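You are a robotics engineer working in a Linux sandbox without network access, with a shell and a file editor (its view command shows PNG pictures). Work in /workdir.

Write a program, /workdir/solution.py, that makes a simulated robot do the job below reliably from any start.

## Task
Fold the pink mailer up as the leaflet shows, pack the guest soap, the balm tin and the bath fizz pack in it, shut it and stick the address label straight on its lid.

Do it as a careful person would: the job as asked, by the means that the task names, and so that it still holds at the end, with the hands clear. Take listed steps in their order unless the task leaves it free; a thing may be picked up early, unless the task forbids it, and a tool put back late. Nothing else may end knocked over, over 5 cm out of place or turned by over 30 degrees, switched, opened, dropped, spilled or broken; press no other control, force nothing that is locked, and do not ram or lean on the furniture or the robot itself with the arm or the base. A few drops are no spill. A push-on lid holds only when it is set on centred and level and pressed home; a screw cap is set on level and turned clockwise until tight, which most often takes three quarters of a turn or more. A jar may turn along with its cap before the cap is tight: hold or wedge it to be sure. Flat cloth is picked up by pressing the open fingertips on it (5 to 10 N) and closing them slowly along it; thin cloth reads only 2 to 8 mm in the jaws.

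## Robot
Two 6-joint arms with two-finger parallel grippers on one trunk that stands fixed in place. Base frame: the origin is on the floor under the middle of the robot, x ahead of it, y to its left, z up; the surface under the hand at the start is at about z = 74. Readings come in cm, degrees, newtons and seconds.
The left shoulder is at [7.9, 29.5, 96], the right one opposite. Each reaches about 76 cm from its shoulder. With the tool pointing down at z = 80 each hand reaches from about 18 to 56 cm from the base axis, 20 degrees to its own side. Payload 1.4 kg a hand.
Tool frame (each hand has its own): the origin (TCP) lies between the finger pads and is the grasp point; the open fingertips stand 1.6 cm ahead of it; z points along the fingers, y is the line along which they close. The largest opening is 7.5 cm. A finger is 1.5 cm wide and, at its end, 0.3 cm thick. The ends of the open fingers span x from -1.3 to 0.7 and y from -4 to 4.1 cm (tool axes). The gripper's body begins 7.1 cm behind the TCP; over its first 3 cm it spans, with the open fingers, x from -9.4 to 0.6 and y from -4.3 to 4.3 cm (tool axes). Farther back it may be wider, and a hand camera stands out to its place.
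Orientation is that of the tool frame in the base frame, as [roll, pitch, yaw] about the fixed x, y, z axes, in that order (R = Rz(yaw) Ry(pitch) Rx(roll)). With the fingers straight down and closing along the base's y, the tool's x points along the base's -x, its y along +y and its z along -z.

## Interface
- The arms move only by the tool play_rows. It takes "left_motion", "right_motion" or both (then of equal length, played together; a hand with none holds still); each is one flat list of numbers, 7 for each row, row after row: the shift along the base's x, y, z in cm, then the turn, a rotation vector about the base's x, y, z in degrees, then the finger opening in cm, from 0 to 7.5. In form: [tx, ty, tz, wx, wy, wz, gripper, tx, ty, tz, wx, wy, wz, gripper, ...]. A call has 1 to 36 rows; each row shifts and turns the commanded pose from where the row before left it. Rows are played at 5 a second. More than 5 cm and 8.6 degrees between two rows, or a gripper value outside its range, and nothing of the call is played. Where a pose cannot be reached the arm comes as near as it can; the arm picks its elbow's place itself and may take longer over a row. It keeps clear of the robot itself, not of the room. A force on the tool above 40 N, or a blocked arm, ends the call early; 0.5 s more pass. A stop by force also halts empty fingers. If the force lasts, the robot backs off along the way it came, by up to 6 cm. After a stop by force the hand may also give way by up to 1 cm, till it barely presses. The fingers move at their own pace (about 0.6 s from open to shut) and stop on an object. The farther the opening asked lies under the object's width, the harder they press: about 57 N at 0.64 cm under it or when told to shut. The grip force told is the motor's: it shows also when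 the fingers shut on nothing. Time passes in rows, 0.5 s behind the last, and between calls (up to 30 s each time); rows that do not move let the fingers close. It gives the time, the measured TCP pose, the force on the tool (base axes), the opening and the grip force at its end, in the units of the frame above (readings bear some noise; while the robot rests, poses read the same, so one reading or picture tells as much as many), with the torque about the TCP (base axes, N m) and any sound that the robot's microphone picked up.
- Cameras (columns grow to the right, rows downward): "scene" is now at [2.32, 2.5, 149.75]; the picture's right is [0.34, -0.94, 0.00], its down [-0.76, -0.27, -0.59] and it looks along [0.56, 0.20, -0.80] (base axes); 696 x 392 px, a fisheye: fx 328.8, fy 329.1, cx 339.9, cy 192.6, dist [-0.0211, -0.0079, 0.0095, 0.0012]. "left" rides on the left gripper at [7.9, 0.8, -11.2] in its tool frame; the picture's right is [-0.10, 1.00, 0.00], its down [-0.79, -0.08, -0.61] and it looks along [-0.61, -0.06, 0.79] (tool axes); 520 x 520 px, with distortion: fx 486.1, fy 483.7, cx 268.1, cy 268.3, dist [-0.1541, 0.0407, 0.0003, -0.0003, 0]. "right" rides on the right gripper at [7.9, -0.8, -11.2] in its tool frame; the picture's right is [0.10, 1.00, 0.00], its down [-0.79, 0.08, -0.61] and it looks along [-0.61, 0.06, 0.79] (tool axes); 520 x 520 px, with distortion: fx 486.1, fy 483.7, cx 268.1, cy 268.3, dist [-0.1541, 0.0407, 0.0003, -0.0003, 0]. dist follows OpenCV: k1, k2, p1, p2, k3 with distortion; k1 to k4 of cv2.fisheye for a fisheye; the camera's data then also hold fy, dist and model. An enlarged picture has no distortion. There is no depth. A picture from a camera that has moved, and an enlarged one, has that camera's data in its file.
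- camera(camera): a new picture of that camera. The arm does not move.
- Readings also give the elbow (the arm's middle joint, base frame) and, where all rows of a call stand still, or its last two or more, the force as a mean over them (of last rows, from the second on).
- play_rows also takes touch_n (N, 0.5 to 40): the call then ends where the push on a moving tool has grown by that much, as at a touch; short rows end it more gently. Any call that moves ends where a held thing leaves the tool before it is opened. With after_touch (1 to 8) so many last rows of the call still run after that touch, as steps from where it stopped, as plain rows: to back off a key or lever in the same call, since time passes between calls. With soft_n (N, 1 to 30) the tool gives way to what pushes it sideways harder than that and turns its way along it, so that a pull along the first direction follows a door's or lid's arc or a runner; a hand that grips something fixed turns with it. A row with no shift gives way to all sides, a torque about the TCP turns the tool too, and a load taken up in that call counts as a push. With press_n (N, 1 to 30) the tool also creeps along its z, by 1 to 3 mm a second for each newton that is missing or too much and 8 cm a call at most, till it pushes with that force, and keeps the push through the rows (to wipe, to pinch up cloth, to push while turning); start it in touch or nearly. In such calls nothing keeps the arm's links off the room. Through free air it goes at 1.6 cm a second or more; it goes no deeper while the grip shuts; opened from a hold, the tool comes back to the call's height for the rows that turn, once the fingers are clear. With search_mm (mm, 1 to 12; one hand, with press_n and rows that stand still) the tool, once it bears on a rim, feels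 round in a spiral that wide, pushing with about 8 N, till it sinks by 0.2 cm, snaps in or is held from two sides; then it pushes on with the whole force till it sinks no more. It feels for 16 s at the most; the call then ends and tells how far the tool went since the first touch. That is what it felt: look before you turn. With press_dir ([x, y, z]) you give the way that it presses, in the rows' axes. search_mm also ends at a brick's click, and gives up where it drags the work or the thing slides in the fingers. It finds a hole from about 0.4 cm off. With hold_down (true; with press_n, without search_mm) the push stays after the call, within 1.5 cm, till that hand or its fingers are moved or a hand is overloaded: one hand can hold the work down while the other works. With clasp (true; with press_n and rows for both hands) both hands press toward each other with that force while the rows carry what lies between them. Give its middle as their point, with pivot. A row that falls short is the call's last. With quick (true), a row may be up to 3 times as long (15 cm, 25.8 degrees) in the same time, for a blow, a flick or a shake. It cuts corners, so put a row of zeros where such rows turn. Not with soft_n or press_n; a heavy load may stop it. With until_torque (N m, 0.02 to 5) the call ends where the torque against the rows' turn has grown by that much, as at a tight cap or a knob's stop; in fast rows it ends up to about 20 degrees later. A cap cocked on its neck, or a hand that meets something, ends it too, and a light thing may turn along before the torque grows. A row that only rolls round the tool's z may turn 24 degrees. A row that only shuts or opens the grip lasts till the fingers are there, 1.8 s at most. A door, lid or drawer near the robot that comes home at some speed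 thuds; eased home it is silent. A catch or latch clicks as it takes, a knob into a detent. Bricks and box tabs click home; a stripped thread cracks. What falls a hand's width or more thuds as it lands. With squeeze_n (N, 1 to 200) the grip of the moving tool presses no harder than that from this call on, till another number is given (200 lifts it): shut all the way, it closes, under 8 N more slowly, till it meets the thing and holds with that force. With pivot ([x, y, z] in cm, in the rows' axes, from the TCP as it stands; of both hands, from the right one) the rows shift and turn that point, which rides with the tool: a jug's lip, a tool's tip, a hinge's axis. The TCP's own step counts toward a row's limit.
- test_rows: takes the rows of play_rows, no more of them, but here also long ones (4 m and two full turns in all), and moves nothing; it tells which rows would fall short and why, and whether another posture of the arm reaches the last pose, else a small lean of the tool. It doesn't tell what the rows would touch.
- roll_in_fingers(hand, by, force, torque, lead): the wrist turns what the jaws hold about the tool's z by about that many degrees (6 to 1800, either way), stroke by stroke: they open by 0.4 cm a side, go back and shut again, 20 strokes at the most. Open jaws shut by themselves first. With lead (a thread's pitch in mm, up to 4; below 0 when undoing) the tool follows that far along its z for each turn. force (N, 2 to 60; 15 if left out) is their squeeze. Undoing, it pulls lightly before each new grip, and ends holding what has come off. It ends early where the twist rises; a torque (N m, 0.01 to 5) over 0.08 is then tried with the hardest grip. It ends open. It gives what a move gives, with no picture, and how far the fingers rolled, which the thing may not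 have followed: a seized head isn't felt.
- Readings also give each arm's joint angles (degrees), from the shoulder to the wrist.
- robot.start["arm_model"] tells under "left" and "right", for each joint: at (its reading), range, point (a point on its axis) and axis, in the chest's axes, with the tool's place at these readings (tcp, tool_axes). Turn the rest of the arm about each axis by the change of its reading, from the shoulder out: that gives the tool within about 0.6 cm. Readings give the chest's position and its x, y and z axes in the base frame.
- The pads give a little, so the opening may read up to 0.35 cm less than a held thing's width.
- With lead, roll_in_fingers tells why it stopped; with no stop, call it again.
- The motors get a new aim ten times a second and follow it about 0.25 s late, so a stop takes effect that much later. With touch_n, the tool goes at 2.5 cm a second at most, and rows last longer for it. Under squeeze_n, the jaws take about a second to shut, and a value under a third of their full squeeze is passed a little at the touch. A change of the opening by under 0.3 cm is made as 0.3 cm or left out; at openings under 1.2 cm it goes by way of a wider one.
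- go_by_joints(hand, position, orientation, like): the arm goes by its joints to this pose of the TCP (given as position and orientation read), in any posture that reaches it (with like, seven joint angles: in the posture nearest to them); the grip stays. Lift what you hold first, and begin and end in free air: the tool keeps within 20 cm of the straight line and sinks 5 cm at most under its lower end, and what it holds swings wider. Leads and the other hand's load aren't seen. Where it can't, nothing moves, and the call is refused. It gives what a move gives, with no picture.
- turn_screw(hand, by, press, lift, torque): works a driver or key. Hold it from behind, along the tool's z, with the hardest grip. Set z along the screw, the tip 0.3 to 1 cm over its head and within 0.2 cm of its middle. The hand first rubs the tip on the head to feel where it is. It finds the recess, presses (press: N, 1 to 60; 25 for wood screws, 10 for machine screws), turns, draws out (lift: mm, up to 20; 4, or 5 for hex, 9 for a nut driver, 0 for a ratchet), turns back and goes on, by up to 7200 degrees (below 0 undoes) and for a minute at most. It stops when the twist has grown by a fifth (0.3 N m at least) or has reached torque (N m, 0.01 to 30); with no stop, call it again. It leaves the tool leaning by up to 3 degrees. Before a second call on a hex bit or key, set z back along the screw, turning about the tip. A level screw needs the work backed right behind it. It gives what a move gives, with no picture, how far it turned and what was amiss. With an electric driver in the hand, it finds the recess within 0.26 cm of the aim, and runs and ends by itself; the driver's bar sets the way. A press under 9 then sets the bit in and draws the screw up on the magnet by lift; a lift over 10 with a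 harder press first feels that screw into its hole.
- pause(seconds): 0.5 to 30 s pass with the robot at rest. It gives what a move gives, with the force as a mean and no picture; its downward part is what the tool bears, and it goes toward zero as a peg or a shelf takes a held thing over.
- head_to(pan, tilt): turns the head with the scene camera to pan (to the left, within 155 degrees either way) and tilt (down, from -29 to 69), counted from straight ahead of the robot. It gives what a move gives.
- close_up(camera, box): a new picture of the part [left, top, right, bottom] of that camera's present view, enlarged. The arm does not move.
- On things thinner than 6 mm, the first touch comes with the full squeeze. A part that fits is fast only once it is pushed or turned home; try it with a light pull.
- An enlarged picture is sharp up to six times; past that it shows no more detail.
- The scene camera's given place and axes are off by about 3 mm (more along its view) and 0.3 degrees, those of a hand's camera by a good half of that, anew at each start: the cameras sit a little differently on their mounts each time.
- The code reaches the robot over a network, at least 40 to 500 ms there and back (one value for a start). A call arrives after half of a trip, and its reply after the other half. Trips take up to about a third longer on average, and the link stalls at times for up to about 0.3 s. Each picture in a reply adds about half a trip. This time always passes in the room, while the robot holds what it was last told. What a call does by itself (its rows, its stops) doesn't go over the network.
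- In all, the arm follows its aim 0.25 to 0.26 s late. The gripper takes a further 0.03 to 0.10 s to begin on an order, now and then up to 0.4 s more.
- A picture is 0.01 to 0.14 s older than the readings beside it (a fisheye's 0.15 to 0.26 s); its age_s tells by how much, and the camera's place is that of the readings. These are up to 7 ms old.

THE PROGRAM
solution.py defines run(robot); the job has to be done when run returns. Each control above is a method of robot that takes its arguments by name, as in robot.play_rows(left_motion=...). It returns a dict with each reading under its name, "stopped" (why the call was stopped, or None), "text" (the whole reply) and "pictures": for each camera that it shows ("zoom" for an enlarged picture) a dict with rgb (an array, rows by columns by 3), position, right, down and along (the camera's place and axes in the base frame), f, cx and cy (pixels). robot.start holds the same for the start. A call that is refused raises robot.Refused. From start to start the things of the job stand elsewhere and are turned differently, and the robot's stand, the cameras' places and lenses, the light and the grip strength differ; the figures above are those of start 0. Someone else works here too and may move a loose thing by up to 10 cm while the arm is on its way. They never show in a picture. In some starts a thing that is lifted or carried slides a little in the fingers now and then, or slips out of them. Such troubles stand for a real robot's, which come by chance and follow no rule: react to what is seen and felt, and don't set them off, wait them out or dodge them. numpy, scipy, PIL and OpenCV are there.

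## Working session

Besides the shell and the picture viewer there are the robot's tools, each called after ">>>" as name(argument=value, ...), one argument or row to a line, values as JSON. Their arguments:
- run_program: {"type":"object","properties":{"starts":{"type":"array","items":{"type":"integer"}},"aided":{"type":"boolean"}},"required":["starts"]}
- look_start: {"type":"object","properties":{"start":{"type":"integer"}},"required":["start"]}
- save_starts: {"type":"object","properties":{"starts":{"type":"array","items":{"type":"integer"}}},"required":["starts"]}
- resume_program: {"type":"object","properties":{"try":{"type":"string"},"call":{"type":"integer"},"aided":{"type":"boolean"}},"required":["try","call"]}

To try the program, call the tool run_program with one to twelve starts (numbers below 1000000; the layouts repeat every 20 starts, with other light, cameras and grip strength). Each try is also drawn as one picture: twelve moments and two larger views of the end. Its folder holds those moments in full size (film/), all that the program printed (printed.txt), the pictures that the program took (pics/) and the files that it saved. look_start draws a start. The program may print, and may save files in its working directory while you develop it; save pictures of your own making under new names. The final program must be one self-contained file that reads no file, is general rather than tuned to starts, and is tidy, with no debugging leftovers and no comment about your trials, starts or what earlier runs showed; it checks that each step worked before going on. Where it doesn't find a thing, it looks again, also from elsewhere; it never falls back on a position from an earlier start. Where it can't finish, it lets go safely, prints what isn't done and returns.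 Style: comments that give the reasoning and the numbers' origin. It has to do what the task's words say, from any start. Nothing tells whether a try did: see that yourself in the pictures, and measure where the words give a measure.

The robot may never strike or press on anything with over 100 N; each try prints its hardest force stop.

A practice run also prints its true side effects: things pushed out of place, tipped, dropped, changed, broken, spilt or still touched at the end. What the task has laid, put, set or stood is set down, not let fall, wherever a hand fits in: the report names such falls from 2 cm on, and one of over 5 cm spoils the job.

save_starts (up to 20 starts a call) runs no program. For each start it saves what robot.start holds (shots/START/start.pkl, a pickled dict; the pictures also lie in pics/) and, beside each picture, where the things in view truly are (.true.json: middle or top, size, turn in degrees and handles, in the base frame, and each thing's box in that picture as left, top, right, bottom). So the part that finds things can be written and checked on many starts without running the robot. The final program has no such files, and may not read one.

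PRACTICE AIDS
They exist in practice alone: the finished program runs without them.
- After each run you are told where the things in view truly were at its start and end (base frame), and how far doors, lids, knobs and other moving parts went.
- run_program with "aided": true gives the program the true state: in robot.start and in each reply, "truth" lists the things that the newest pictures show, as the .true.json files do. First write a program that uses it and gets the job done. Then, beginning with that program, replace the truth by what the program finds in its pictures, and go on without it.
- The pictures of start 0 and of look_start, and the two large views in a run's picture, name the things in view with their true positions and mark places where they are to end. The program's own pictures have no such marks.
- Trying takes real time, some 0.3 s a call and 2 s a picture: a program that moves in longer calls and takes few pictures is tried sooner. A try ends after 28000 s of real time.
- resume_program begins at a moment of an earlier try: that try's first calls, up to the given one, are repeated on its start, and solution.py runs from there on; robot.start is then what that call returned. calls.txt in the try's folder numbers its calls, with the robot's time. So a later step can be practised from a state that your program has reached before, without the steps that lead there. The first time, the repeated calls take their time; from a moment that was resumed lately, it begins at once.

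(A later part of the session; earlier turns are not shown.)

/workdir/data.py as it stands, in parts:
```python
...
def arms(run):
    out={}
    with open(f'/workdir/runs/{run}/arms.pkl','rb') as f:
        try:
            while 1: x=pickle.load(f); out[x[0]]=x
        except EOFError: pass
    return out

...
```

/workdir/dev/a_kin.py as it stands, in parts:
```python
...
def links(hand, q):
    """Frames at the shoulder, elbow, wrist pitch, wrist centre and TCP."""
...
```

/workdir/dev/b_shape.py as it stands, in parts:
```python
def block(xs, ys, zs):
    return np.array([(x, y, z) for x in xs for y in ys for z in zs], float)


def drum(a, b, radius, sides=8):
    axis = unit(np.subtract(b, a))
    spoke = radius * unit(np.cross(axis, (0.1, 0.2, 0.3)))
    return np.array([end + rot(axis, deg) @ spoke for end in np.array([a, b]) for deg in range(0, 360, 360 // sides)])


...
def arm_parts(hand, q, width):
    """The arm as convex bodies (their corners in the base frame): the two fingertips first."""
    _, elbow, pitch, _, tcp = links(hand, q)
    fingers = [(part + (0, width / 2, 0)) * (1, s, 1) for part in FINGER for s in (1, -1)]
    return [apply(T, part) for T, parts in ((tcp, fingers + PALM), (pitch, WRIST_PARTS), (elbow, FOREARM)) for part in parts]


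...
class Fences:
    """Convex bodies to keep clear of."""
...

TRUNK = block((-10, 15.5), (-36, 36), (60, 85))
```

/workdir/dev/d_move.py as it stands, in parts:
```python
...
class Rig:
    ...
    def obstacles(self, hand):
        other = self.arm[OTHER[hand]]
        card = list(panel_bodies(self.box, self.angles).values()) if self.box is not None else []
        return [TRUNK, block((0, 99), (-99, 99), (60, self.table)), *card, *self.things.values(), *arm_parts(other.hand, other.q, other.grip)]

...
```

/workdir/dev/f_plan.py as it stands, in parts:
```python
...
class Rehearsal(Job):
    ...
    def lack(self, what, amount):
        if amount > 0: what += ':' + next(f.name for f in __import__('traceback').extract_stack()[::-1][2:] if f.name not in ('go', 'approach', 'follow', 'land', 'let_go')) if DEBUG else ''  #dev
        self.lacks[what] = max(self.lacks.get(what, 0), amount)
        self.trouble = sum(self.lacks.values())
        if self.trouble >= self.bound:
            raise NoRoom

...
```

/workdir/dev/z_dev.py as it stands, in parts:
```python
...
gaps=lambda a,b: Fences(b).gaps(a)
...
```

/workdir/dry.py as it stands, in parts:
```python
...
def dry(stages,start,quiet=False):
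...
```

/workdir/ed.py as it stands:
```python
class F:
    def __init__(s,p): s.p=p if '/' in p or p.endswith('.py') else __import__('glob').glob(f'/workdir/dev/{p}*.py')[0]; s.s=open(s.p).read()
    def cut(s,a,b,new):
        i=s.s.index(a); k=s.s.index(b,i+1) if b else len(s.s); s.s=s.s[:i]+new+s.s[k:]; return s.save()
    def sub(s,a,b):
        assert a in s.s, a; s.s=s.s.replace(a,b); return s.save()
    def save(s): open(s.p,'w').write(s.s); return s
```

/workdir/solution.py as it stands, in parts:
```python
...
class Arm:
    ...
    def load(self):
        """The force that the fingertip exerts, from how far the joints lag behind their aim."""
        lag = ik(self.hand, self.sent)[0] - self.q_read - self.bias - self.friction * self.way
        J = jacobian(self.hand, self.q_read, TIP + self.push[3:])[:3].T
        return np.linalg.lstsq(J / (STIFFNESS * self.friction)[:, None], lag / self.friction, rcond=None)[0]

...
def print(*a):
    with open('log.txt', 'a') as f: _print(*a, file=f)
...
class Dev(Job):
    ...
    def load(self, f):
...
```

```bash
cd /workdir; cat dev/f_plan.py; cat dev/z_dev.py dev/exp.py; cat build.sh
```

```text
def near_hand(place):
    return "left" if place[1, 3] > -1 else "right"


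class Job(Steps):
    def best(self, options, trial):
        """The option, of (cost, option) pairs, with which a trial has reach and room at the least cost."""
        least, chosen = np.inf, None
        for cost, option in sorted(options, key=lambda pair: pair[0]):
            if cost >= least:
                break
            rehearsal = Rehearsal(self, least - cost)
            try:
                trial(rehearsal, option)
                least, chosen = cost + rehearsal.trouble, option
                shown = rehearsal.lacks  #dev
                if cost in (0, .5) and least > cost + .5: print('   nominal', self.stage, round(cost, 1), {k: round(float(v), 1) for k, v in shown.items() if v > 0})  #dev
            except NoRoom:
                pass
        if chosen is None:
            raise Failed("there is no way to reach it")
        if least > .9: print('   best', self.stage, round(least, 1), (*chosen[0][:2, 3].tolist(), round(yaw_of(chosen[0])), chosen[1]) if np.shape(chosen[0]) == (4, 4) else chosen, {k: round(float(v), 1) for k, v in shown.items() if v > 0})  #dev
        return chosen

    def site(self, x, y, work, hands=(None,)):
        """The place nearest to (x, y), and the hand, that suit work(job, place, hand). The present place is preferred."""
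        def trial(job, option):
            job.park(*HANDS)
            work(job, *option)

        def cost(place):
            far = np.linalg.norm((place[0, 3] - x, (place[1, 3] - y) / 1.5, yaw_of(place) / 2)) / 4
            return far * far / 2 if place is self.box else far + 0.5

        places = [level(x + dx, y + dy, self.table, turn) for dx in range(-8, 7, 2) for dy in range(-12, 13, 2) for turn in (0, -10, 10)]
        return self.best([(cost(place), (place, hand)) for place in places + [self.box] for hand in hands], trial)

    def attempt(self, what, step, *arguments, loose=(), hands=HANDS):
        """Try a step. After a mishap the hands go away and the loose panels are measured anew."""
        try:
            step(*arguments)
        except Failed as why:
            print(f"Mishap while trying to {what}: {why}.")
            self.back_off(hands)
            self.look(*loose)

    def until(self, done, what, *step, tries=4, **how):
        """Repeat a step till it is seen to be done."""
        for _ in range(tries):
            if done():
                return
            self.attempt(what, *step, **how)
        if not done():
            raise Failed("could not " + what)

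    def back_off(self, hands):
        """Put back what is carried and take both hands away, the one that holds the mailer down last."""
        left = self.arm["left"]
        if len(left.carried) and left.width > 1:
            self.go("left", STEADY, raised(left.now, max(0, self.table + 9 - left.now[2, 3])), CARRY, raised(self.taken, 5), SLOW, self.taken)
        left.carried = ()
        for hand in sorted(hands, key=lambda hand: hand == self.holder):
            if apply(self.arm[hand].now, TIP)[2] < self.table + 20:
                if hand == self.holder and self.angles["back"] > 70 > max(self.angles["left outer"], self.angles["right outer"]):
                    self.lower_back(hand)
                self.leave(hand, OPEN if self.arm[hand].width > 0.1 else 0)
            self.park(hand)

    def folded(self, panel, least):
        return lambda: self.angles[panel] > least

    def prepare(self):
        for _ in range(3):
            try:
                if self.calibrate():
                    return self.survey()
            except Failed as why:
                print(f"Mishap while looking around: {why}.")
        raise Failed("could not make out the things on the table")

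    def covered_edges(self):
        """Points on the near edge of the clutter that lie over the flat lid or tuck."""
        edges = [body[:2].mean(0) for name, body in self.things.items() if name.startswith("clutter")]
        return [p for p in edges if within(self.box, pose(p=p), 25.5, 7) or within(self.box, pose(p=p), 19, 11)]

    def uncover(self):
        edge = np.mean(self.covered_edges(), axis=0)
        options = [(abs(heading) / 60, (hand, heading, roll)) for hand in HANDS for heading in (-40, -20, 0, 20, 40) for roll in (-90, -60, 60, 90)]
        self.pull_free(edge, *self.best(options, lambda job, option: job.pull_free(edge, *option)))

    def lay_out(self):
        def work(job, place, hand):
            job.box = place
            for hand in HANDS:
                job.fold_back_ear(hand)
            job.stroke(near_hand(place), place)

        def slide():
            spots = {(0, 14.5): 0, (3, 9): 0.5, (-3, 9): 0.5, (15, 6): 1}
            options = [(spots[a] + spots[b] + abs(heading - 115) / 60, ((a, (b[0], -b[1])), heading)) for a in spots for b in spots for heading in (70, 95, 115, 140)]
            self.drag(place, *self.best(options, lambda job, option: job.drag(place, *option)))

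        place, _ = self.site(32, 0, work)
        self.until(lambda: apart(self.box, place) < 1.8, "lay the mailer out", slide, tries=7)

    def back_ear(self, hand):
        self.lay_out()
        self.fold_back_ear(hand)

    def back_ears(self):
        self.until(lambda: not self.covered_edges(), "pull the mailer free", self.uncover)
        for hand in HANDS:
            self.until(self.folded(hand + " back ear", 78), f"fold the {hand} back ear", self.back_ear, hand, loose=[hand + " back ear"])

    def carry_for(self, work, hands):
        """Carry the mailer by a back ear to where work(job, hand) has room, which also raises the back wall. Gives that hand."""
        def there(job, place, hand):
            job.box, job.angles["back"] = place, 36
            work(job, hand)
            job.stroke(near_hand(place), pose(p=4 * X) @ place, stay=True)

        for _ in range(4):
            place, hand = self.site(38, 0, there, hands)
            if apart(self.box, place) < 1.5 and self.angles["back"] > 29:
                self.park(hand)
                return hand
            self.stroke(near_hand(place), place)
        raise Failed("the back wall does not rise")

    def front_wall(self):
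        def work(job, hand):
            job.fold_front(hand)
            for hand in HANDS:
                job.fold_front_ear(hand)
            job.stand_front("left")

        self.fold_front(self.carry_for(work, ("right", "left")))

    def front_ear(self, hand):
        self.fold_front_ear(self.carry_for(Job.fold_front_ear, (hand,)))

    def upright_front(self):
        def nudge():
            self.stand_front(*self.best([(0, [hand]) for hand in HANDS], lambda job, option: job.stand_front(*option)))

        self.until(self.folded("front", 82), "stand the front wall up", nudge, loose=["front"])

    def front(self):
        self.until(self.folded("front", 81), "raise the front wall", self.front_wall, loose=["back", "front"])
        for hand in ("right", "left"):
            self.until(self.folded(hand + " front ear", 75), f"fold the {hand} front ear", self.front_ear, hand, loose=["front", hand + " front ear"])
        self.angles["front"] = min(self.angles["front"], 80)

    def walls(self):
        for count in (1, 2):
            loose = ["back", "front"] * (count == 1) + [panel for hand in HANDS if hand not in self.rolled for panel in side_panels(hand)]
            self.until(lambda: len(self.rolled) >= count, "roll the side walls", self.side, loose=loose, tries=3)

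    def side(self):
        def roll(job, hand):
            job.until(lambda: hand in job.rolled, f"roll the {hand} wall", job.roll_side, hand, loose=side_panels(hand) + ("front",), hands=[hand], tries=5)

        def work(job, place, holder):
            hand = OTHER[holder]
            if job.rolled:
                job.hold_wall(holder)
            else:
                job.stroke(holder, place, stay=True)
            job.shift(holder, place)
            roll(job, hand)
            if holder not in job.rolled:
                job.hold_wall(hand)
                job.leave(holder)
                roll(job, holder)

        if not self.rolled:
            self.upright_front()
        work(self, *self.site(41, 0, work, self.rolled or [hand for hand in HANDS if self.angles[hand + " outer"] < 25]))

    def set_for_packing(self):
        def work(job, place, hand):
            job.box = place
            for name, size in GIFTS.items():
                job.go("left", size[1], job.gift_grip(name, place @ pose(p=(*BERTHS[name][:2], CARD))))

        self.park(OTHER[self.holder])
        self.shift(self.holder, self.site(42, -4, work)[0])
        self.leave(self.holder)
        self.park(*HANDS)
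        self.look()

    def pack(self, name):
        self.find(name)
        if self.packed(name):
            return
        turns = range(0, 360, 30 if name == TIN else 180)
        gift = self.places[name]
        options = [(abs(roll) / 8 + abs(lean) / 8 + abs(ik("left", self.gift_grip(name, gift, turn))[0][5]) / 200, (turn, roll, lean))
                   for turn in turns for roll in range(-18, 19, 3) for lean in (0, -8, 8, -16)]
        self.take_gift(name, self.best(options, lambda job, attitude: job.take_gift(name, attitude)))
        self.lay_gift(name)
        self.park("left")
        self.look()
        self.find(name)

    def packed(self, name):
        return within(self.box, self.places[name], 4.5, 6)

    def pack_all(self):
        self.attempt("set the box out for packing", self.set_for_packing)
        for name in GIFTS:
            self.until(lambda: self.packed(name), f"pack the {name}", self.pack, name, tries=5)
            self.things.pop(name, None)

    def wing(self, hand):
        holder, grip = OTHER[hand], (-1.5, 4.4, 44)

        def work(job, place, _):
            job.box = place
            job.hold_wall(holder, *grip)
            job.fold_wing(hand)
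            if hand == "right":
                job.park(*HANDS)
                job.shut()
            else:
                job.park("right")
                job.hold_wall("left", *grip)

        self.hold_wall(holder, *grip)
        self.shift(holder, self.site(44, -3, work)[0])
        self.until(self.folded(hand + " wing", 79), f"fold the {hand} wing", self.fold_wing, hand, loose=[hand + " wing"], hands=[hand])
        self.leave(holder)
        self.park(*HANDS)
        self.look()

    def wings(self):
        for hand in HANDS:
            self.until(self.folded(hand + " wing", 79), f"fold the {hand} wing", self.wing, hand, loose=[hand + " wing"], tries=3)

    def shut(self):
        if self.angles["lid"] > 62:
            self.press_lid()
        else:
            self.fold_tuck()
            self.close()

    def lid(self):
        self.until(self.folded("lid", 83), "shut the lid", self.shut, loose=["lid", "tuck"])

    def move_label(self):
        if self.label_attitude is None:
            self.expect(not within(self.box, self.find(LABEL), 9, 12), "the label has come down askew")
            options = [(abs(turn - 20 * side) / 60 + abs(first - 33) / 12 + abs(second - 33) / 12, ((side, turn, first), (side, turn, second)))
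                       for side in (1, -1) for turn in side * np.arange(-90, 31, 10) for first in (25, 33, 41, 47, 77) for second in (33, 41, 49)]
            taking, sticking = self.best(options, lambda job, option: (job.take_label(option[0]), job.stick_label(option[1])))
            self.take_label(taking)
            self.label_attitude = sticking
        self.stick_label(self.label_attitude)

    def labelled(self):
        self.look()
        return self.seen_at("scene", LABEL, self.box @ LABEL_SPOT) is not None

    def label(self):
        self.until(self.labelled, "stick the label on", self.move_label, tries=3)
        off = inv(self.box @ LABEL_SPOT) @ self.confirm("scene", LABEL, self.box @ LABEL_SPOT)
        self.expect(abs(yaw_of(off)) < 8 and abs(off[0, 3]) < 1.5, "the label does not sit straight on the lid")


class NoRoom(Exception):
    pass


class Rehearsal(Job):
    """Goes through steps in thought, and sums how many cm of room they lack. It gives up beyond a bound."""

    def __init__(self, job, bound):
        self.__dict__.update(job.__dict__, arm={hand: copy.copy(arm) for hand, arm in job.arm.items()}, angles=dict(job.angles), things=dict(job.things), places=dict(job.places))
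        self.bound, self.lacks, self.trouble = bound, {}, 0

    def lack(self, what, amount):
        if amount > 0: what += ':' + next(f.name for f in __import__('traceback').extract_stack()[::-1][2:] if f.name not in ('go', 'approach', 'follow', 'land', 'let_go')) if DEBUG else ''  #dev
        self.lacks[what] = max(self.lacks.get(what, 0), amount)
        self.trouble = sum(self.lacks.values())
        if self.trouble >= self.bound:
            raise NoRoom

    def rooted(self, body):
        """What rests on the table is continued far down, so that an overlap of flat things is measured sideways."""
        return np.r_[body, body[body[:, 2] < self.table + 1] - 30 * Z]

    def move(self, paths, **options):
        card = list(panel_bodies(self.box, self.angles).values())
        things, mailer, trunk = Fences(map(self.rooted, self.things.values())), Fences(card), Fences([TRUNK])
        for name, gap in zip(self.things, things.gaps(map(self.rooted, card)).min(0)):
            self.lack(name.split()[0], 1 - gap)
        for hand, path in paths.items():
            arm, other = self.arm[hand], Fences(self.arm[OTHER[hand]].aimed_parts[4:])
            for item in path:
                for goal in item if isinstance(item, tuple) else [item]:
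                    if isinstance(goal, Push):
                        arm.push = goal.force
                    elif np.isscalar(goal):
                        arm.grip = arm.width = goal
                    elif not isinstance(goal, Pace):
                        arm.q, margin = ik(hand, goal)
                        self.lack("reach", np.inf if margin < 1 else (5 - margin) / 2)
                parts, aimed = arm_parts(hand, arm.q, arm.grip), arm.aimed_parts
                self.lack("trunk", 2 * (1.8 - trunk.gaps(aimed).min()))
                self.lack("hands", 1.5 - other.gaps(aimed[4:]).min())
                self.lack("mailer", -mailer.gaps(parts[7:]).min())
                self.lack("table", self.table + 0.7 - min(part[:, 2].min() for part in parts[6:]))
                for name, gap in zip(self.things, things.gaps(parts[2:]).min(0)):
                    self.lack(name.split()[0], 1 - gap)
            arm.q_read = arm.motors(arm.q)

    def expect(self, condition, complaint):
        pass

    def look(self, *loose):
        return 0

    def check_lid(self):
        self.park("left")

    def find(self, name):
        return self.places[name]

    def seen_at(self, camera, name, expected):
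        return expected

    def grasp(self, hand, what, thinnest, thickest, **how):
        self.arm[hand].grip = self.arm[hand].width = thinnest


import pickle, os, time, json, copy
np.set_printoptions(precision=2, suppress=True, linewidth=220)
_print = print; DEBUG = os.environ.get('DBG')
def print(*a):
    with open('log.txt', 'a') as f: _print(*a, file=f)
SHORT = {'front wall': 'F', 'back wall': 'B', 'lid': 'Lid', 'left outer wall': 'Lo', 'left wall top': 'Lt', 'left inner wall': 'Li', 'right outer wall': 'Ro', 'right wall top': 'Rt', 'right inner wall': 'Ri',
         'left front ear': 'LFe', 'left back ear': 'LBe', 'right front ear': 'RFe', 'right back ear': 'RBe', 'left lid wing': 'Lw', 'right lid wing': 'Rw'}
KNOWN = ('stops so far', 'time', 'left_', 'right_', 'chest', 'head', 'right joints', 'left joints', 'taken')
STUFF=[np.array([(x,y,z) for x,y in((27,-30),(38,-25),(62,-25),(62,-55),(27,-55)) for z in(74,81.5)]), block((28,66),(23,52),(74,77.2))]
gaps=lambda a,b: Fences(b).gaps(a)
def pname(n): return n[12:].replace(' wall', '').replace('lid wing', 'wing').replace(' flap', '')
JOB = [None]
def record(kind, view, **d):
    j = JOB[0]
    if j is None: return
    jpg = cv2.imencode('.jpg', view.rgb.astype(np.uint8)[..., ::-1], [cv2.IMWRITE_JPEG_QUALITY, 96, cv2.IMWRITE_JPEG_SAMPLING_FACTOR, cv2.IMWRITE_JPEG_SAMPLING_FACTOR_444])[1]
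    with open('seen.pkl', 'ab') as f: pickle.dump(d | dict(kind=kind, n=j.ncall, stage=j.stage, jpg=jpg, view={k: v for k, v in view.__dict__.items() if k != 'rgb'}, truth=j.truth, box=j.box, angles=dict(j.angles), loose=getattr(j, 'loose', ()), table=j.table, e0=getattr(j, 'e0', None)), f)
_init, _match = Likeness.__init__, match_thing
def _rec_init(self, view, wood, hiding): record('look', view, wood=wood, hiding=hiding); _init(self, view, wood, hiding)
Likeness.__init__ = _rec_init
def match_thing(view, wood, name, guess, *a, **k):
    r = _match(view, wood, name, guess, *a, **k); record('thing', view, wood=wood, name=name, guess=guess, a=a, k=k, result=r); return r
class Dev(Job):
    ncall = 0; truth = {}; verbose = False; t = 0
    def call(self, name, **kw):
        r = Job.call(self, name, **kw)
        self.last = {k: v for k, v in r.items() if 'gripper' in k} or getattr(self, 'last', {}); self.ncall += 1; self.t = r.get('time', self.t)
        if r.get('truth'): self.truth = self.truth | {t['name']: t | {'at': self.ncall} for t in r['truth']}
        extra = [l for l in r['text'].split('\n') if not l.startswith(KNOWN) and 'of its own' not in l]
        if extra: print('   !!', self.ncall, extra)
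        if name in ('close_up', 'camera'):
            with open('truths.jsonl', 'a') as f: f.write(json.dumps([self.ncall, sorted(os.listdir('pics'))[-1], r.get('truth')]) + '\n')
        if name == 'play_rows':
            with open('arms.pkl', 'ab') as f: pickle.dump((self.ncall, {h: dict(a.__dict__) for h, a in self.arm.items()}, getattr(self, 'box', None), {k: v for k, v in self.__dict__.items() if k in ('angles', 'holder', 'rolled', 'places', 'things', 'clicks', 'taken', 'in_hand')}), f)
            moved = [h for h in HANDS if h + '_motion' in kw]
            if self.verbose == 'own': self.call('camera', camera=moved[0])
            if self.verbose == 'other': self.call('camera', camera=OTHER[moved[0]])
            if self.verbose == 'zoom': self.zoom(apply(self.arm[moved[0]].now, TIP), 12)
            if self.verbose: self.show(moved)
        return r
    worst = {}
    def dev_check(self, hands):
        P = {h: arm_parts(h, a.q, a.grip) for h, a in self.arm.items()}
        def note(k, g):
            if g.min() < self.worst.get(k, (99,))[0]: self.worst[k] = (round(float(g.min()), 1), [int(i) for i in np.unravel_index(g.argmin(), g.shape)], self.ncall + 1)
        note('hands', gaps(P['left'], P['right']))
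        C = {h: arm_parts(h, ik(h, hands[h][1] if h in hands else a.sent)[0], a.grip) for h, a in self.arm.items()}
        note('cmd hands', gaps(C['left'], C['right']))
        for h in hands:
            q = self.arm[h].q
            note('cmd trunk', gaps(C[h], [TRUNK])[:, 0])
            note('trunk', gaps(P[h], [TRUNK])[:, 0]); note('table', np.array([p[:, 2].min() - 74 + 9 * (k < 4) for k, p in enumerate(P[h])]))
            if self.box is not None: note('card', gaps(P[h], list(panel_bodies(self.box, self.angles).values())) + 9 * (np.arange(len(P[h])) < 2)[:, None])
            note('stuff', gaps(P[h], list(self.things.values()) or [TRUNK]))
            note('joint', np.minimum(q - LOW, HIGH - q))
    def show(self, hands=(), tag=''):
        s = f'{self.ncall} {tag}'
        for h in hands:
            a = self.arm[h]; Bi = inv(self.box)
            P = TIP + a.push[3:]; p = apply(Bi @ a.now, P)
            s += f' {h[0]}{p.round(1)} e{(p - apply(Bi @ a.goal, P)).round(1)} r{(self.box[:3, :3].T @ between(a.goal, a.now)[3:]).round().astype(int)} f{(self.box[:3, :3].T @ a.load()).round(1)} w{a.width:.1f}/{self.last[h + "_gripper_force"]:.0f}'
        m = self.truth.get('pink mailer'); b = ''
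        if m: b += f" box{apply(inv(self.box), m['centre']).round(1)} {m['yaw'] + 90 - yaw_of(self.box):.0f}/{m['tilt']}"
        b += ' ' + ' '.join(f"{SHORT.get(n[12:], n[12:])}{'=' if t.get('at') == self.ncall else '~'}{t['now']:.0f}" for n, t in sorted(self.truth.items()) if abs(t.get('now', 0)) > 2.5)
        t = self.truth.get('address label')
        if t and t['at'] == self.ncall and t['centre'][2] != 81.5: b += f" label{t['centre']} {t['yaw'] + 90}/{t['tilt']} {t['foot_top_z']}"
        for n in GIFTS:
            t = self.truth.get(n); p = t and apply(inv(self.true_box()), t['centre'])
            if t and t['at'] == self.ncall and (abs(p[1]) < 9 or p[2] > 3) and not self.angles['left wing'] > 9: b += f" {n.split()[1]}{p.round(1)}/{t['tilt']}"
        if tag or b != getattr(self, 'shown', ''): s += b
        self.shown = b
        print(' '.join(s.split()))
    def true_box(self):
        m = self.truth['pink mailer']; return level(*m['centre'][:2], self.table, m['yaw'] + 90)
    def look(self, *loose):
        self.loose = loose; far = Job.look(self, *loose)
        if 'pink mailer' in self.truth:
            e = between(self.true_box(), self.box)[[0, 1, 5]]; self.e0 = getattr(self, 'e0', e)
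            bad = [f"{k}:{t['now']:.0f}>{self.angles[k]:.0f}" for n, t in self.truth.items() if (k := pname(n)) in PANELS and t['at'] == self.ncall and abs(t['now'] - self.angles[k]) > (5 if k in loose else 14)]
            if bad or np.linalg.norm((e - self.e0) / (1, 1, 4)) > .55: print('   SEE', self.ncall, (e - self.e0).round(1), *bad)
            self.show(tag='@ ' + sorted(os.listdir('pics'))[-1][:3])
        else: print(self.ncall, '@', sorted(os.listdir('pics'))[-1][:3], f'box{self.box[:2, 3].round(1)} {yaw_of(self.box):.0f}', *(f"{''.join(w[0] for w in k.title().split())}={self.angles[k]:.0f}" for k in PANELS if self.angles[k]))
        return far
    def seen_at(self, hand, name, expected):
        T = Job.seen_at(self, hand, name, expected); print('   confirm', self.ncall, name.split()[1], T if T is None else between(expected, T)[[0, 1, 2, 5]].round(1)); return T
    def snap(self, tag='', radius=19):
        self.zoom(apply(self.box, (2, 0, 4)), radius); self.show(tag='@' + tag + ' ' + sorted(os.listdir('pics'))[-1][:3])
    def save(self, tag):
        pickle.dump({k: v for k, v in self.__dict__.items() if k not in ('robot', 'arm', 'scene')} | {'_arm': {h: a.__dict__ for h, a in self.arm.items()}, '_scene': self.scene.__dict__}, open(f'ck_{tag}.pkl', 'wb'))
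        print(f'== {tag} done: call {self.ncall} t {self.t}'); self.worst.clear()
    def load(self, f):
        d = pickle.load(open(f, 'rb'))
        for h, a in d.pop('_arm').items(): self.arm[h].__dict__.update(a); self.arm[h].push = np.r_[self.arm[h].push, 0, 0, 0][:6]
        self.scene = View.__new__(View); self.scene.__dict__.update(d.pop('_scene'))
        self.__dict__.update(d)
        if hasattr(self.arm['left'], 'give'):
            from types import SimpleNamespace as NS
            c = pickle.load(open('/workdir/cal.pkl', 'rb'))[int(re.search(r'start(\d+)', f)[1])]
            for a in self.arm.values(): del a.give
            D = self.adjust(c['blank'], NS(**c['above'], view=NS(T=c['above']['T'])), [(self.arm[h], q, w, o, NS(**s)) for h, q, w, o, s in c['sights']]) @ inv(c['blank'])
            self.box = D @ self.box; self.places = {k: D @ T for k, T in self.places.items()}; self.__dict__.pop('e0', 0)
            for h, a in self.arm.items(): a.q = ik(h, a.now)[0]

def run(robot):
    j = JOB[0] = Dev(robot)
    if RESUME: j.load('/workdir/runs/' + RESUME)
    try:
        for st in STAGES:
            name, *args = st.split(':'); j.stage = st
            globals()[name](j, *args) if name.startswith('x_') else getattr(j, name)(*args)
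            j.save(st.replace(':', '_'))
    except Exception:
        import traceback; L = traceback.format_exc().splitlines(); print(L[-1], *[l.split()[-1] for l in L if l.startswith('  File')][1:])
        j.snap('fail')
    robot.head_to(pan=150, tilt=0)

VS = {}
def V(value, lo, hi):
    import sys; f = sys._getframe(1)
    return VS.setdefault((f.f_code.co_name, f.f_lineno, f.f_lasti), [value, lo, hi])[0]
def x_v(j,how=True): j.verbose=how
def x_q(j): j.verbose=False
def x_peek(j,hand='right',u=3,v=8,z=3,head=80,tilt=30,dist=28):
    R=aim(float(head),float(tilt),0)
    j.go(hand,TRAVEL,tool(apply(j.box,(float(u),float(v),float(z))),R,np.array([7.9,0,-11.2])+float(dist)*np.array([-.61,0,.79])),rest=2)
    j.call('camera',camera=hand)
def x_cam(j,hand): j.call('camera',camera=hand)
def x_top(j,hand='right',v=8.3):
    R=jaws(180,35); s=SIDE[hand]; p=fingertip(R,X,0)
    T=j.at((0,s*float(v),5.55),R,p); c=j.clicks
    j.go(hand,BRISK,raised(T,1.5),0,0,SLOW,T)
    for f in (5,12,18,23,28,33):
        j.go(hand,SLOW,(T,Push(-f*Z,p)),rest=2)
        if j.clicks>c+1: break
    j.call('camera',camera=hand); j.call('camera',camera=OTHER[hand])
    j.let_go(hand)
def x_park(j): j.park(*HANDS); j.look()
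def x_set(j,x,y,yaw=0): j.box=level(float(x),float(y),74,float(yaw))
def x_g(j,k,v): globals()[k]=float(v)
def x_label(j):
    j.park(*HANDS); j.overview(-40,50); j.zoom((50.7,-42.9,81),9); t=j.truth['address label']; print(t); print([(n,t) for n,t in j.truth.items() if 'pink' not in n and n not in GIFTS and n!='address label'])
    c=np.array(t['centre'])
    for p,R in (((43,-36,86),jaws(90,50)),((44,-44,86),jaws(190,55))):
        j.go('right',TRAVEL,tool(p,R),rest=2); j.call('camera',camera='right')
def x_wait(j,n=5,dt=2):
    for _ in range(int(n)): j.call('pause',seconds=float(dt)); j.snap('wait',14)
def x_take(j):
    j.box=level(44,3,j.table,0); j.angles.update({k:90 for k in PANELS})
    options = [(abs(turn - 20 * side) / 60 + abs(first - 33) / 12 + abs(second - 33) / 12, ((side, turn, first), (side, turn, second)))
               for side in (1, -1) for turn in side * np.arange(-90, 31, 10) for first in (25, 33, 41, 47, 77) for second in (33, 41, 49)]
    a, b = j.best(options, lambda job, option: (job.take_label(option[0]), job.stick_label(option[1]))); print(a, b)
    j.verbose='own'; j.take_label(a); j.verbose='zoom'
    j.go('right', CARRY, j.label_grip(j.box@LABEL_SPOT@pose(p=(0,0,10)),*b), STEADY, j.label_grip(j.box@LABEL_SPOT@pose(p=(0,0,4.6)),*b[:2],5), rest=3)
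    j.seen_at('scene',LABEL,j.arm['right'].now @ inv(j.label_grip(np.eye(4), *b[:2], 0))@about((-1.5, 0, 0), Y, 7))
#!/bin/bash
# build.sh "stage stage ..." [run/ck_x.pkl]
cd /workdir
cat dev/[a-z]_*.py dev/exp.py > solution.py
echo "STAGES='$1'.replace('ALL','back_ears front walls pack_all wings lid label').split(); RESUME='$2'" >> solution.py
python3 -c "import solution" && [ -n "$2" ] && python3 -c "import pickle;print('resume at call',pickle.load(open('runs/$2','rb'))['ncall'])"
true
```

```bash
cd /workdir; cat dry.py; cat D S; cat /tmp/l6.py 2>/dev/null | head -40; ls shots | head -50; ls shots/*/survey.pkl
```

```text
"""dry.py "stages" [x y yaw ...] : reach and clearances without the simulator"""
import sys,glob
src=''.join(open(f).read() for f in sorted(glob.glob('/workdir/dev/[a-z]_*.py'))+['/workdir/dev/exp.py'])
exec(src)
print=_print
class R0: start=pickle.load(open('/workdir/shots/5/start.pkl','rb'))
class Dry(Dev):
    dry=True
    def call(self,name,**kw):
        self.ncall+=1; self.clicks+=1
        if name=='play_rows': self.t+=.7+len(kw.get('left_motion',kw.get('right_motion')))/35
        for a in self.arm.values(): a.q_read=a.q; a.width=6.7 if a.grip==0 and a.push[2]<-10 else a.grip
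        return {'stopped':None,'text':''}
    def snap(self,*a,**k): pass
    def expect(self,*a): pass
    def check_lid(self): self.park("left"); self.go("left", TRAVEL, (self.at((0, 14, 9), jaws(90, 42)), OPEN)); self.park("left")
    def look(self,*a,**k): return 0
    def find(self,name): return self.places[name]
    def seen_at(self,hand,name,expected): return expected
    def grasp(self,hand,what,a,b,**k): self.go(hand,a)
    def survey(self):
        for name in BODIES:
            t=self.truth[name]; self.note(name,level(*t['centre'][:2],81.5 if name==LABEL else 74.8,t['yaw']+90*('soap' in name or name==LABEL)))
        a,b=(self.places[n][:3,3] for n in ('guest soap','bath fizz pack'))
        self.things['board']=apply(level(*(a+b)[:2]/2,74,np.degrees(np.arctan2(*(a-b)[1::-1]))),BOARD)
        if self.start==2: self.things|={f'clutter {k}':np.array([(x+back,y+left,74+up) for back,up in ((0,0),(0,2),(3,7),(16,27),(20,0)) for left in (0,4)]) for k,(x,y) in enumerate(((68.5,-4),(68,-8),(69,-12),(71,-16)))}
        if os.path.exists(f:=f'/workdir/shots/{self.start%20}/survey.pkl'): d=pickle.load(open(f,'rb')); self.things,self.places=d['things'],d['places']
    def labelled(self): self.nl=getattr(self,"nl",0)+1; return self.nl>1
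    def zoom(self,*a): pass
    def overview(self,*a): pass
    def show(self,*a,**k): pass
def truth_of(s):
    out={}
    for f in glob.glob(f'/workdir/shots/{s}/pics/*.true.json'):
        d=json.load(open(f)); out|={t['name']:t for t in (d if isinstance(d,list) else d.get('things',d))}
    out.setdefault('address label',{'centre':[38,-46,81.5],'yaw':-80}); return out
ALL="survey back_ears front walls pack_all wings lid label"
def dry(stages,start,quiet=False):
    j=Dry(R0); j.park(*HANDS); j.truth=truth_of(start); j.box=j.true_box(); j.start=start; stages=stages.replace('ALL',ALL)
    if CK: j.load('/workdir/runs/'+CK)
    j.worst.clear(); out=[]
    for st in stages.split():
        name,*args=st.split(':'); j.stage=st
        try: globals()[name](j,*args) if name.startswith('x_') else getattr(j,name)(*args)
        except Failed as e: out.append(f'{st} FAILED {e}'); break
        out.append(f'{st} t={j.t:.0f} '+' '.join(f'{k}={v[0]}{v[1]}@{v[2]}' for k,v in j.worst.items() if v[0]<{'joint':10,'cmd hands':2,'hands':2.5,'table':2,'card':1,'stuff':2}.get(k,4.5))); j.worst.clear()
    print(start,'\n   '.join(out[-1:] if quiet else out))
CK=None
if __name__=='__main__':
    if sys.argv[-1].endswith('.pkl'): CK=sys.argv.pop()
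    for k in sys.argv[2:] or [11]: dry(sys.argv[1],int(k),len(sys.argv)>3)
#!/bin/bash
# D "stages" starts... : planner choices
cd /workdir; export OMP_NUM_THREADS=1; st="$1"; shift
echo "$@" | tr ' ' '\n' | xargs -P2 -I{} sh -c "python3 dry.py '$st' {} 2>&1 | grep -E 'best|route|FAILED|Error|could not' | tr -d \"\\n'\" | sed -E 's/np.int64//g; s/([0-9]\\.[0-9])[0-9]+/\\1/g; s/ +/ /g; s/^/{}:/; s/$/\n/'"
#!/usr/bin/env python3
# S run-prefix : events of a batch; angles at the ends of stages
import sys,re,glob
for d in sorted(glob.glob(f'/workdir/runs/{sys.argv[1]}*')):
    old={}; new={}; out=['#### '+d.split('/')[-1]]
    for l in open(d+'/log.txt'):
        l=l.strip()
        if re.match(r'\d+ @',l): new={k:int(v) for k,v in re.findall(r'(\w+)[=~](-?\d+)',l)}; n=l.split()[0]
        elif re.match(r'\d+ [lr]\[|(left|right) True|nominal|best|confirm|== x_|.*heard: click, click',l): pass
        elif l.startswith('=='):
            out.append(f"<{l.split()[1]} {l.split()[4]} "+' '.join(f'{k}{v}' for k,v in new.items() if abs(v-old.get(k,0))>4 and k[-1] not in 'oit')+'>'); old=new
        else: out.append('\n  '+re.sub(r'[~^]{4,} ?|np.int64| \(the readings.*','',l)[:170]+'\n')
    print(' '.join(out).replace('\n \n','\n').replace(' >','>'))
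exec(open('/workdir/data.py').read())
for s in range(20): t=truth_of(s)['address label']; t2=truth_of(s+20)['address label']; print(s,t['centre'][:2],t['yaw']+90,t2['centre'][:2],t2['yaw']+90,end=' | ')
print()
j=Dry(R0); j.park(*HANDS); j.truth=truth_of(6); j.box=level(48,1,74,0); j.start=6; j.survey(); j.angles.update({k:90 for k in PANELS})
for side in (1,-1):
  for turn in range(-120,121,15):
    row=[]
    for p in (10,25,33,41,49,57,70):
        r=Rehearsal(j,99)
        try: r.take_label((side,turn,p)); row.append(' '.join(f'{k[:2]}{v:.1f}' for k,v in r.lacks.items() if v>0) or 'OK')
        except NoRoom: row.append('-')
    if set(row)!={'-'}: print(side,turn,row)
0
1
10
11
12
13
14
15
16
17
18
19
2
20
21
22
23
24
25
26
27
28
29
3
30
31
32
33
34
35
36
37
38
39
4
5
6
7
8
9
shots/0/survey.pkl
shots/1/survey.pkl
shots/10/survey.pkl
shots/11/survey.pkl
shots/12/survey.pkl
shots/13/survey.pkl
shots/14/survey.pkl
shots/15/survey.pkl
shots/16/survey.pkl
shots/17/survey.pkl
shots/18/survey.pkl
shots/3/survey.pkl
shots/4/survey.pkl
shots/5/survey.pkl
shots/7/survey.pkl
shots/8/survey.pkl
shots/9/survey.pkl
```

```bash
cd /workdir; python3 - <<'E'
import pickle,glob,numpy as np
import solution
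for r in sorted(glob.glob('runs/10[567]_*')):
    try: f=open(r+'/arms.pkl','rb')
    except: continue
    m={'left':(0,0),'right':(0,0)}
    while True:
        try: d=pickle.load(f)
        except EOFError: break
        for h in m:
            q=d[1][h]['q_read'][2]
            if q>m[h][0]: m[h]=(round(q),d[0])
    print(r,m)
E
```

```text
runs/105_start0 {'left': (157, 187), 'right': (145, 352)}
runs/105_start1 {'left': (152, 185), 'right': (151, 374)}
runs/105_start15 {'left': (150, 158), 'right': (149, 178)}
runs/105_start17 {'left': (162, 224), 'right': (148, 136)}
runs/105_start3 {'left': (152, 169), 'right': (156, 155)}
runs/105_start5 {'left': (148, 183), 'right': (154, 382)}
runs/105_start8 {'left': (151, 175), 'right': (155, 355)}
runs/105_start9 {'left': (146, 160), 'right': (156, 339)}
runs/106_start0 {'left': (151, 197), 'right': (152, 347)}
runs/106_start10 {'left': (149, 176), 'right': (153, 378)}
runs/106_start12 {'left': (151, 161), 'right': (154, 360)}
runs/106_start13 {'left': (161, 286), 'right': (147, 171)}
runs/106_start17 {'left': (163, 240), 'right': (156, 339)}
runs/106_start4 {'left': (151, 161), 'right': (151, 147)}
runs/106_start7 {'left': (158, 270), 'right': (156, 45)}
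runs/107_start0 {'left': (150, 143), 'right': (152, 363)}
runs/107_start13 {'left': (161, 313), 'right': (148, 163)}
runs/107_start14 {'left': (145, 180), 'right': (155, 375)}
runs/107_start16 {'left': (160, 238), 'right': (156, 352)}
runs/107_start17 {'left': (150, 152), 'right': (149, 138)}
runs/107_start18 {'left': (145, 212), 'right': (165, 408)}
runs/107_start4 {'left': (152, 183), 'right': (155, 339)}
```

```bash
cd /workdir; cat runs/109_start6/log.txt | cut -c1-260 | tail -40; cat runs/108_start6/log.txt | cut -c1-260 | tail -30
```

```text
-30 41 z 4.4 gap -0.2 2 [ 63.  24. 134.  62. -42.  28.] right hand would fall short: row 12, 13, 14, 15, 16, 17, 18, 19, 20, 21, 22, 23, 24, 25 (row 12: the arm would meet the robot's bo
-30 49 z 4.0 gap 0.2 2 [ 60.  21. 135.  59. -37.  19.] right hand would fall short: row 13, 14, 15, 16, 17, 18, 19, 20, 21, 22, 23, 24, 25 (row 13: the arm would meet the robot's body; 
-30 57 z 3.2 gap 0.1 2 [ 56.  20. 135.  56. -33.  10.] right hand would fall short: row 15, 16, 17, 18, 19, 20, 21, 22, 23, 24, 25 (row 15: the arm would meet the robot's body; short by
-30 65 z 2.3 gap 0.3 2 [ 52.  19. 135.  53. -28.   1.] right hand would fall short: row 17, 18, 19, 20, 21, 22, 23, 24, 25 (row 17: the arm would meet the robot's body; short by 0.5 cm 
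-30 75 z 0.8 gap 0.7 2 [ 47.  21. 134.  50. -22.  -9.] right hand would fall short: row 20, 21, 22, 23, 24, 25 (row 20: the arm would meet the robot's body; short by 0.4 cm and 0.0 degr
   !! 7 ["right hand out of reach, approached as far as the arm can: row 5 (row 5: the arm would meet the robot's body; short by 0.1 cm and 3.0 degrees)"]
0 41 a move ended early: the arm would meet the robot's body
   !! 10 ["right hand out of reach, approached as far as the arm can: row 1 (row 1: the arm would meet the robot's body; short by 0.1 cm and 3.0 degrees)"]
0 49 a move ended early: the arm would meet the robot's body
   !! 13 ["right hand out of reach, approached as far as the arm can: row 2 (row 2: the arm would meet the robot's body; short by 0.1 cm and 5.0 degrees)"]
0 57 a move ended early: the arm would meet the robot's body
   !! 15 ["right hand out of reach, approached as far as the arm can: row 1 (row 1: the arm would meet the robot's body; short by 0.5 cm and 8.0 degrees)"]
0 65 a move ended early: the arm would meet the robot's body
0 75 z 2.5 gap 0.5 2 [ 42. -19. 155.  38. -14. -24.] right hand would fall short: row 17, 18, 19, 20, 21, 22, 23, 24, 25 (row 17: the arm would meet the robot's body; short by 0.5 cm 
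AttributeError: 'Dev' object has no attribute 'scene' savecat: runs/108_start6/log.txt: No such file or directory
```

```bash
cd /workdir; cat runs/109_start6/calls.txt | cut -c1-200 | head -30; ls runs/109_start6 runs/108_start6; grep -n "def x_" runs/109_start6/*.py 2>/dev/null| tail -3; python3 - <<'E'
exec(open('/workdir/dry.py').read().split("CK=None")[0])
for q in ([42,-19,155,38,-14,-24],[47,21,134,50,-22,-9]):
    P=arm_parts('right',np.array(q,float),7)
    for r in (4,5,6):
        print(r,Fences([drum((6,-30,85),(6,-30,101),r)]).gaps(P)[:,0].round(1))
    print(Fences([TRUNK]).gaps(P)[:,0].round(1))
    print([L[:3,3].round(1) for L in links('right',np.array(q,float))])
E
```

```text
1 3.8 s play_rows
2 7.9 s play_rows
3 8.0 s test_rows
4 9.2 s play_rows
5 9.3 s test_rows
6 10.5 s play_rows
7 10.6 s test_rows
8 11.8 s play_rows
9 11.8 s test_rows
10 13.0 s play_rows
11 13.1 s test_rows
12 14.7 s play_rows
13 15.5 s go_by_joints
14 16.3 s go_by_joints
15 17.1 s play_rows
16 17.9 s go_by_joints
17 18.7 s go_by_joints
18 19.8 s play_rows
19 20.5 s go_by_joints
20 21.4 s play_rows
21 22.2 s go_by_joints
22 23.9 s play_rows
23 24.0 s test_rows
runs/108_start6:
pics

runs/109_start6:
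arms.pkl
calls.txt
film
film.png
log.txt
pics
printed.txt
solution.py
1998:def x_label(j):
2003:def x_wait(j,n=5,dt=2):
2005:def x_plate(j):
4 [ 7.3 12.5  6.  11.6  5.6 10.9  6.  13.9  8.4  0.8  2.6 14.5  9.  11.4  9.1 11.4]
5 [ 6.4 11.5  5.1 10.6  4.6  9.9  5.  12.9  7.5 -0.2  1.6 13.6  8.3 10.5  8.4 11.4]
6 [ 5.5 10.5  4.2  9.7  3.6  8.9  4.  11.9  6.6 -1.2  0.7 12.6  7.5  9.6  7.8 11.4]
[-0.   6.8 -1.1  6.4  1.9  7.1  4.8  7.9  7.3  8.8  9.9 12.5 19.  15.1 20.3 27.4]
[array([  7.5, -28.7,  96. ]), array([  1.1, -34.4, 121. ]), array([ 17. , -20.1, 107.5]), array([ 17.5, -19.6, 100.1]), array([ 19.6, -25.5,  84.1])]
4 [ 9.3 13.6  9.2 13.7  9.5 14.  10.7 19.1 14.5  4.8  7.4 21.5 19.8 20.1 18.  12.9]
5 [ 8.4 12.6  8.3 12.7  8.6 13.   9.8 18.1 13.5  3.8  6.5 20.5 18.8 19.1 17.1 12.4]
6 [ 7.5 11.7  7.4 11.7  7.6 12.   8.9 17.2 12.6  2.9  5.5 19.5 17.8 18.2 16.2 11.9]
[ 1.   7.7 -0.5  7.7 -0.5  7.9  1.6  7.   4.5  9.2  7.7  7.4 13.4 10.2 15.7 26.7]
[array([  7.4, -28.5,  96. ]), array([ 13.8, -21.6, 120.6]), array([ 24.6, -10.1, 101. ]), array([ 22.5, -12.4,  94.3]), array([ 20.4, -24.6,  82.4])]
```

```bash
cd /workdir; PYTHONPATH=. python3 - <<'E'
from ed import F
F('b_shape').sub("TRUNK = block((-10, 15.5), (-36, 36), (60, 85))","TRUNK = [block((-10, 15.5), (-36, 36), (60, 85)), drum((6, 30, 85), (6, 30, 101), 4.5), drum((6, -30, 85), (6, -30, 101), 4.5)]")
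F('d_move').sub("return [TRUNK, block","return [*TRUNK, block")
F('f_').sub("Fences(card), Fences([TRUNK])","Fences(card), Fences(TRUNK)").sub("""                self.lack("trunk", 2 * (1.8 - trunk.gaps(aimed).min()))
""","""                for name, gap in zip(("trunk", "shoulder", "shoulder"), trunk.gaps(aimed).min(0)):
                    self.lack(name, 2 * (1.8 - gap))
""")
s=open('dev/z_dev.py').read().replace("[TRUNK]","TRUNK"); open('dev/z_dev.py','w').write(s)
E
./build.sh "prepare x_take"; python3 dry.py "survey x_take" 6; DBG=1 python3 dry.py "survey x_take" 26
```

```text
   nominal x_take 0.0 {'trunk': 11.9, 'shoulder': 4.0, 'hands': 2.0}
   best x_take 6.8 ((-1, np.int64(0), 77), (-1, np.int64(0), 33)) {'trunk': 2.8}
(-1, np.int64(0), 77) (-1, np.int64(0), 33)
6 survey t=3 
   x_take t=23 cmd trunk=-0.6[12]@5 trunk=-0.4[12]@5 stuff=0.5[0, 3]@3
   nominal x_take 0.0 {'trunk:take_label': 11.9, 'shoulder:take_label': 4.0, 'shoulder:stick_label': 3.7, 'hands:press': 1.6, 'hands:stick_label': 2.0}
   best x_take 6.8 ((-1, np.int64(0), 77), (-1, np.int64(0), 33)) {'trunk:take_label': 2.8}
(-1, np.int64(0), 77) (-1, np.int64(0), 33)
26 survey t=3 
   x_take t=23 cmd trunk=-0.6[12]@5 trunk=-0.4[12]@5 stuff=0.5[0, 3]@3
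```

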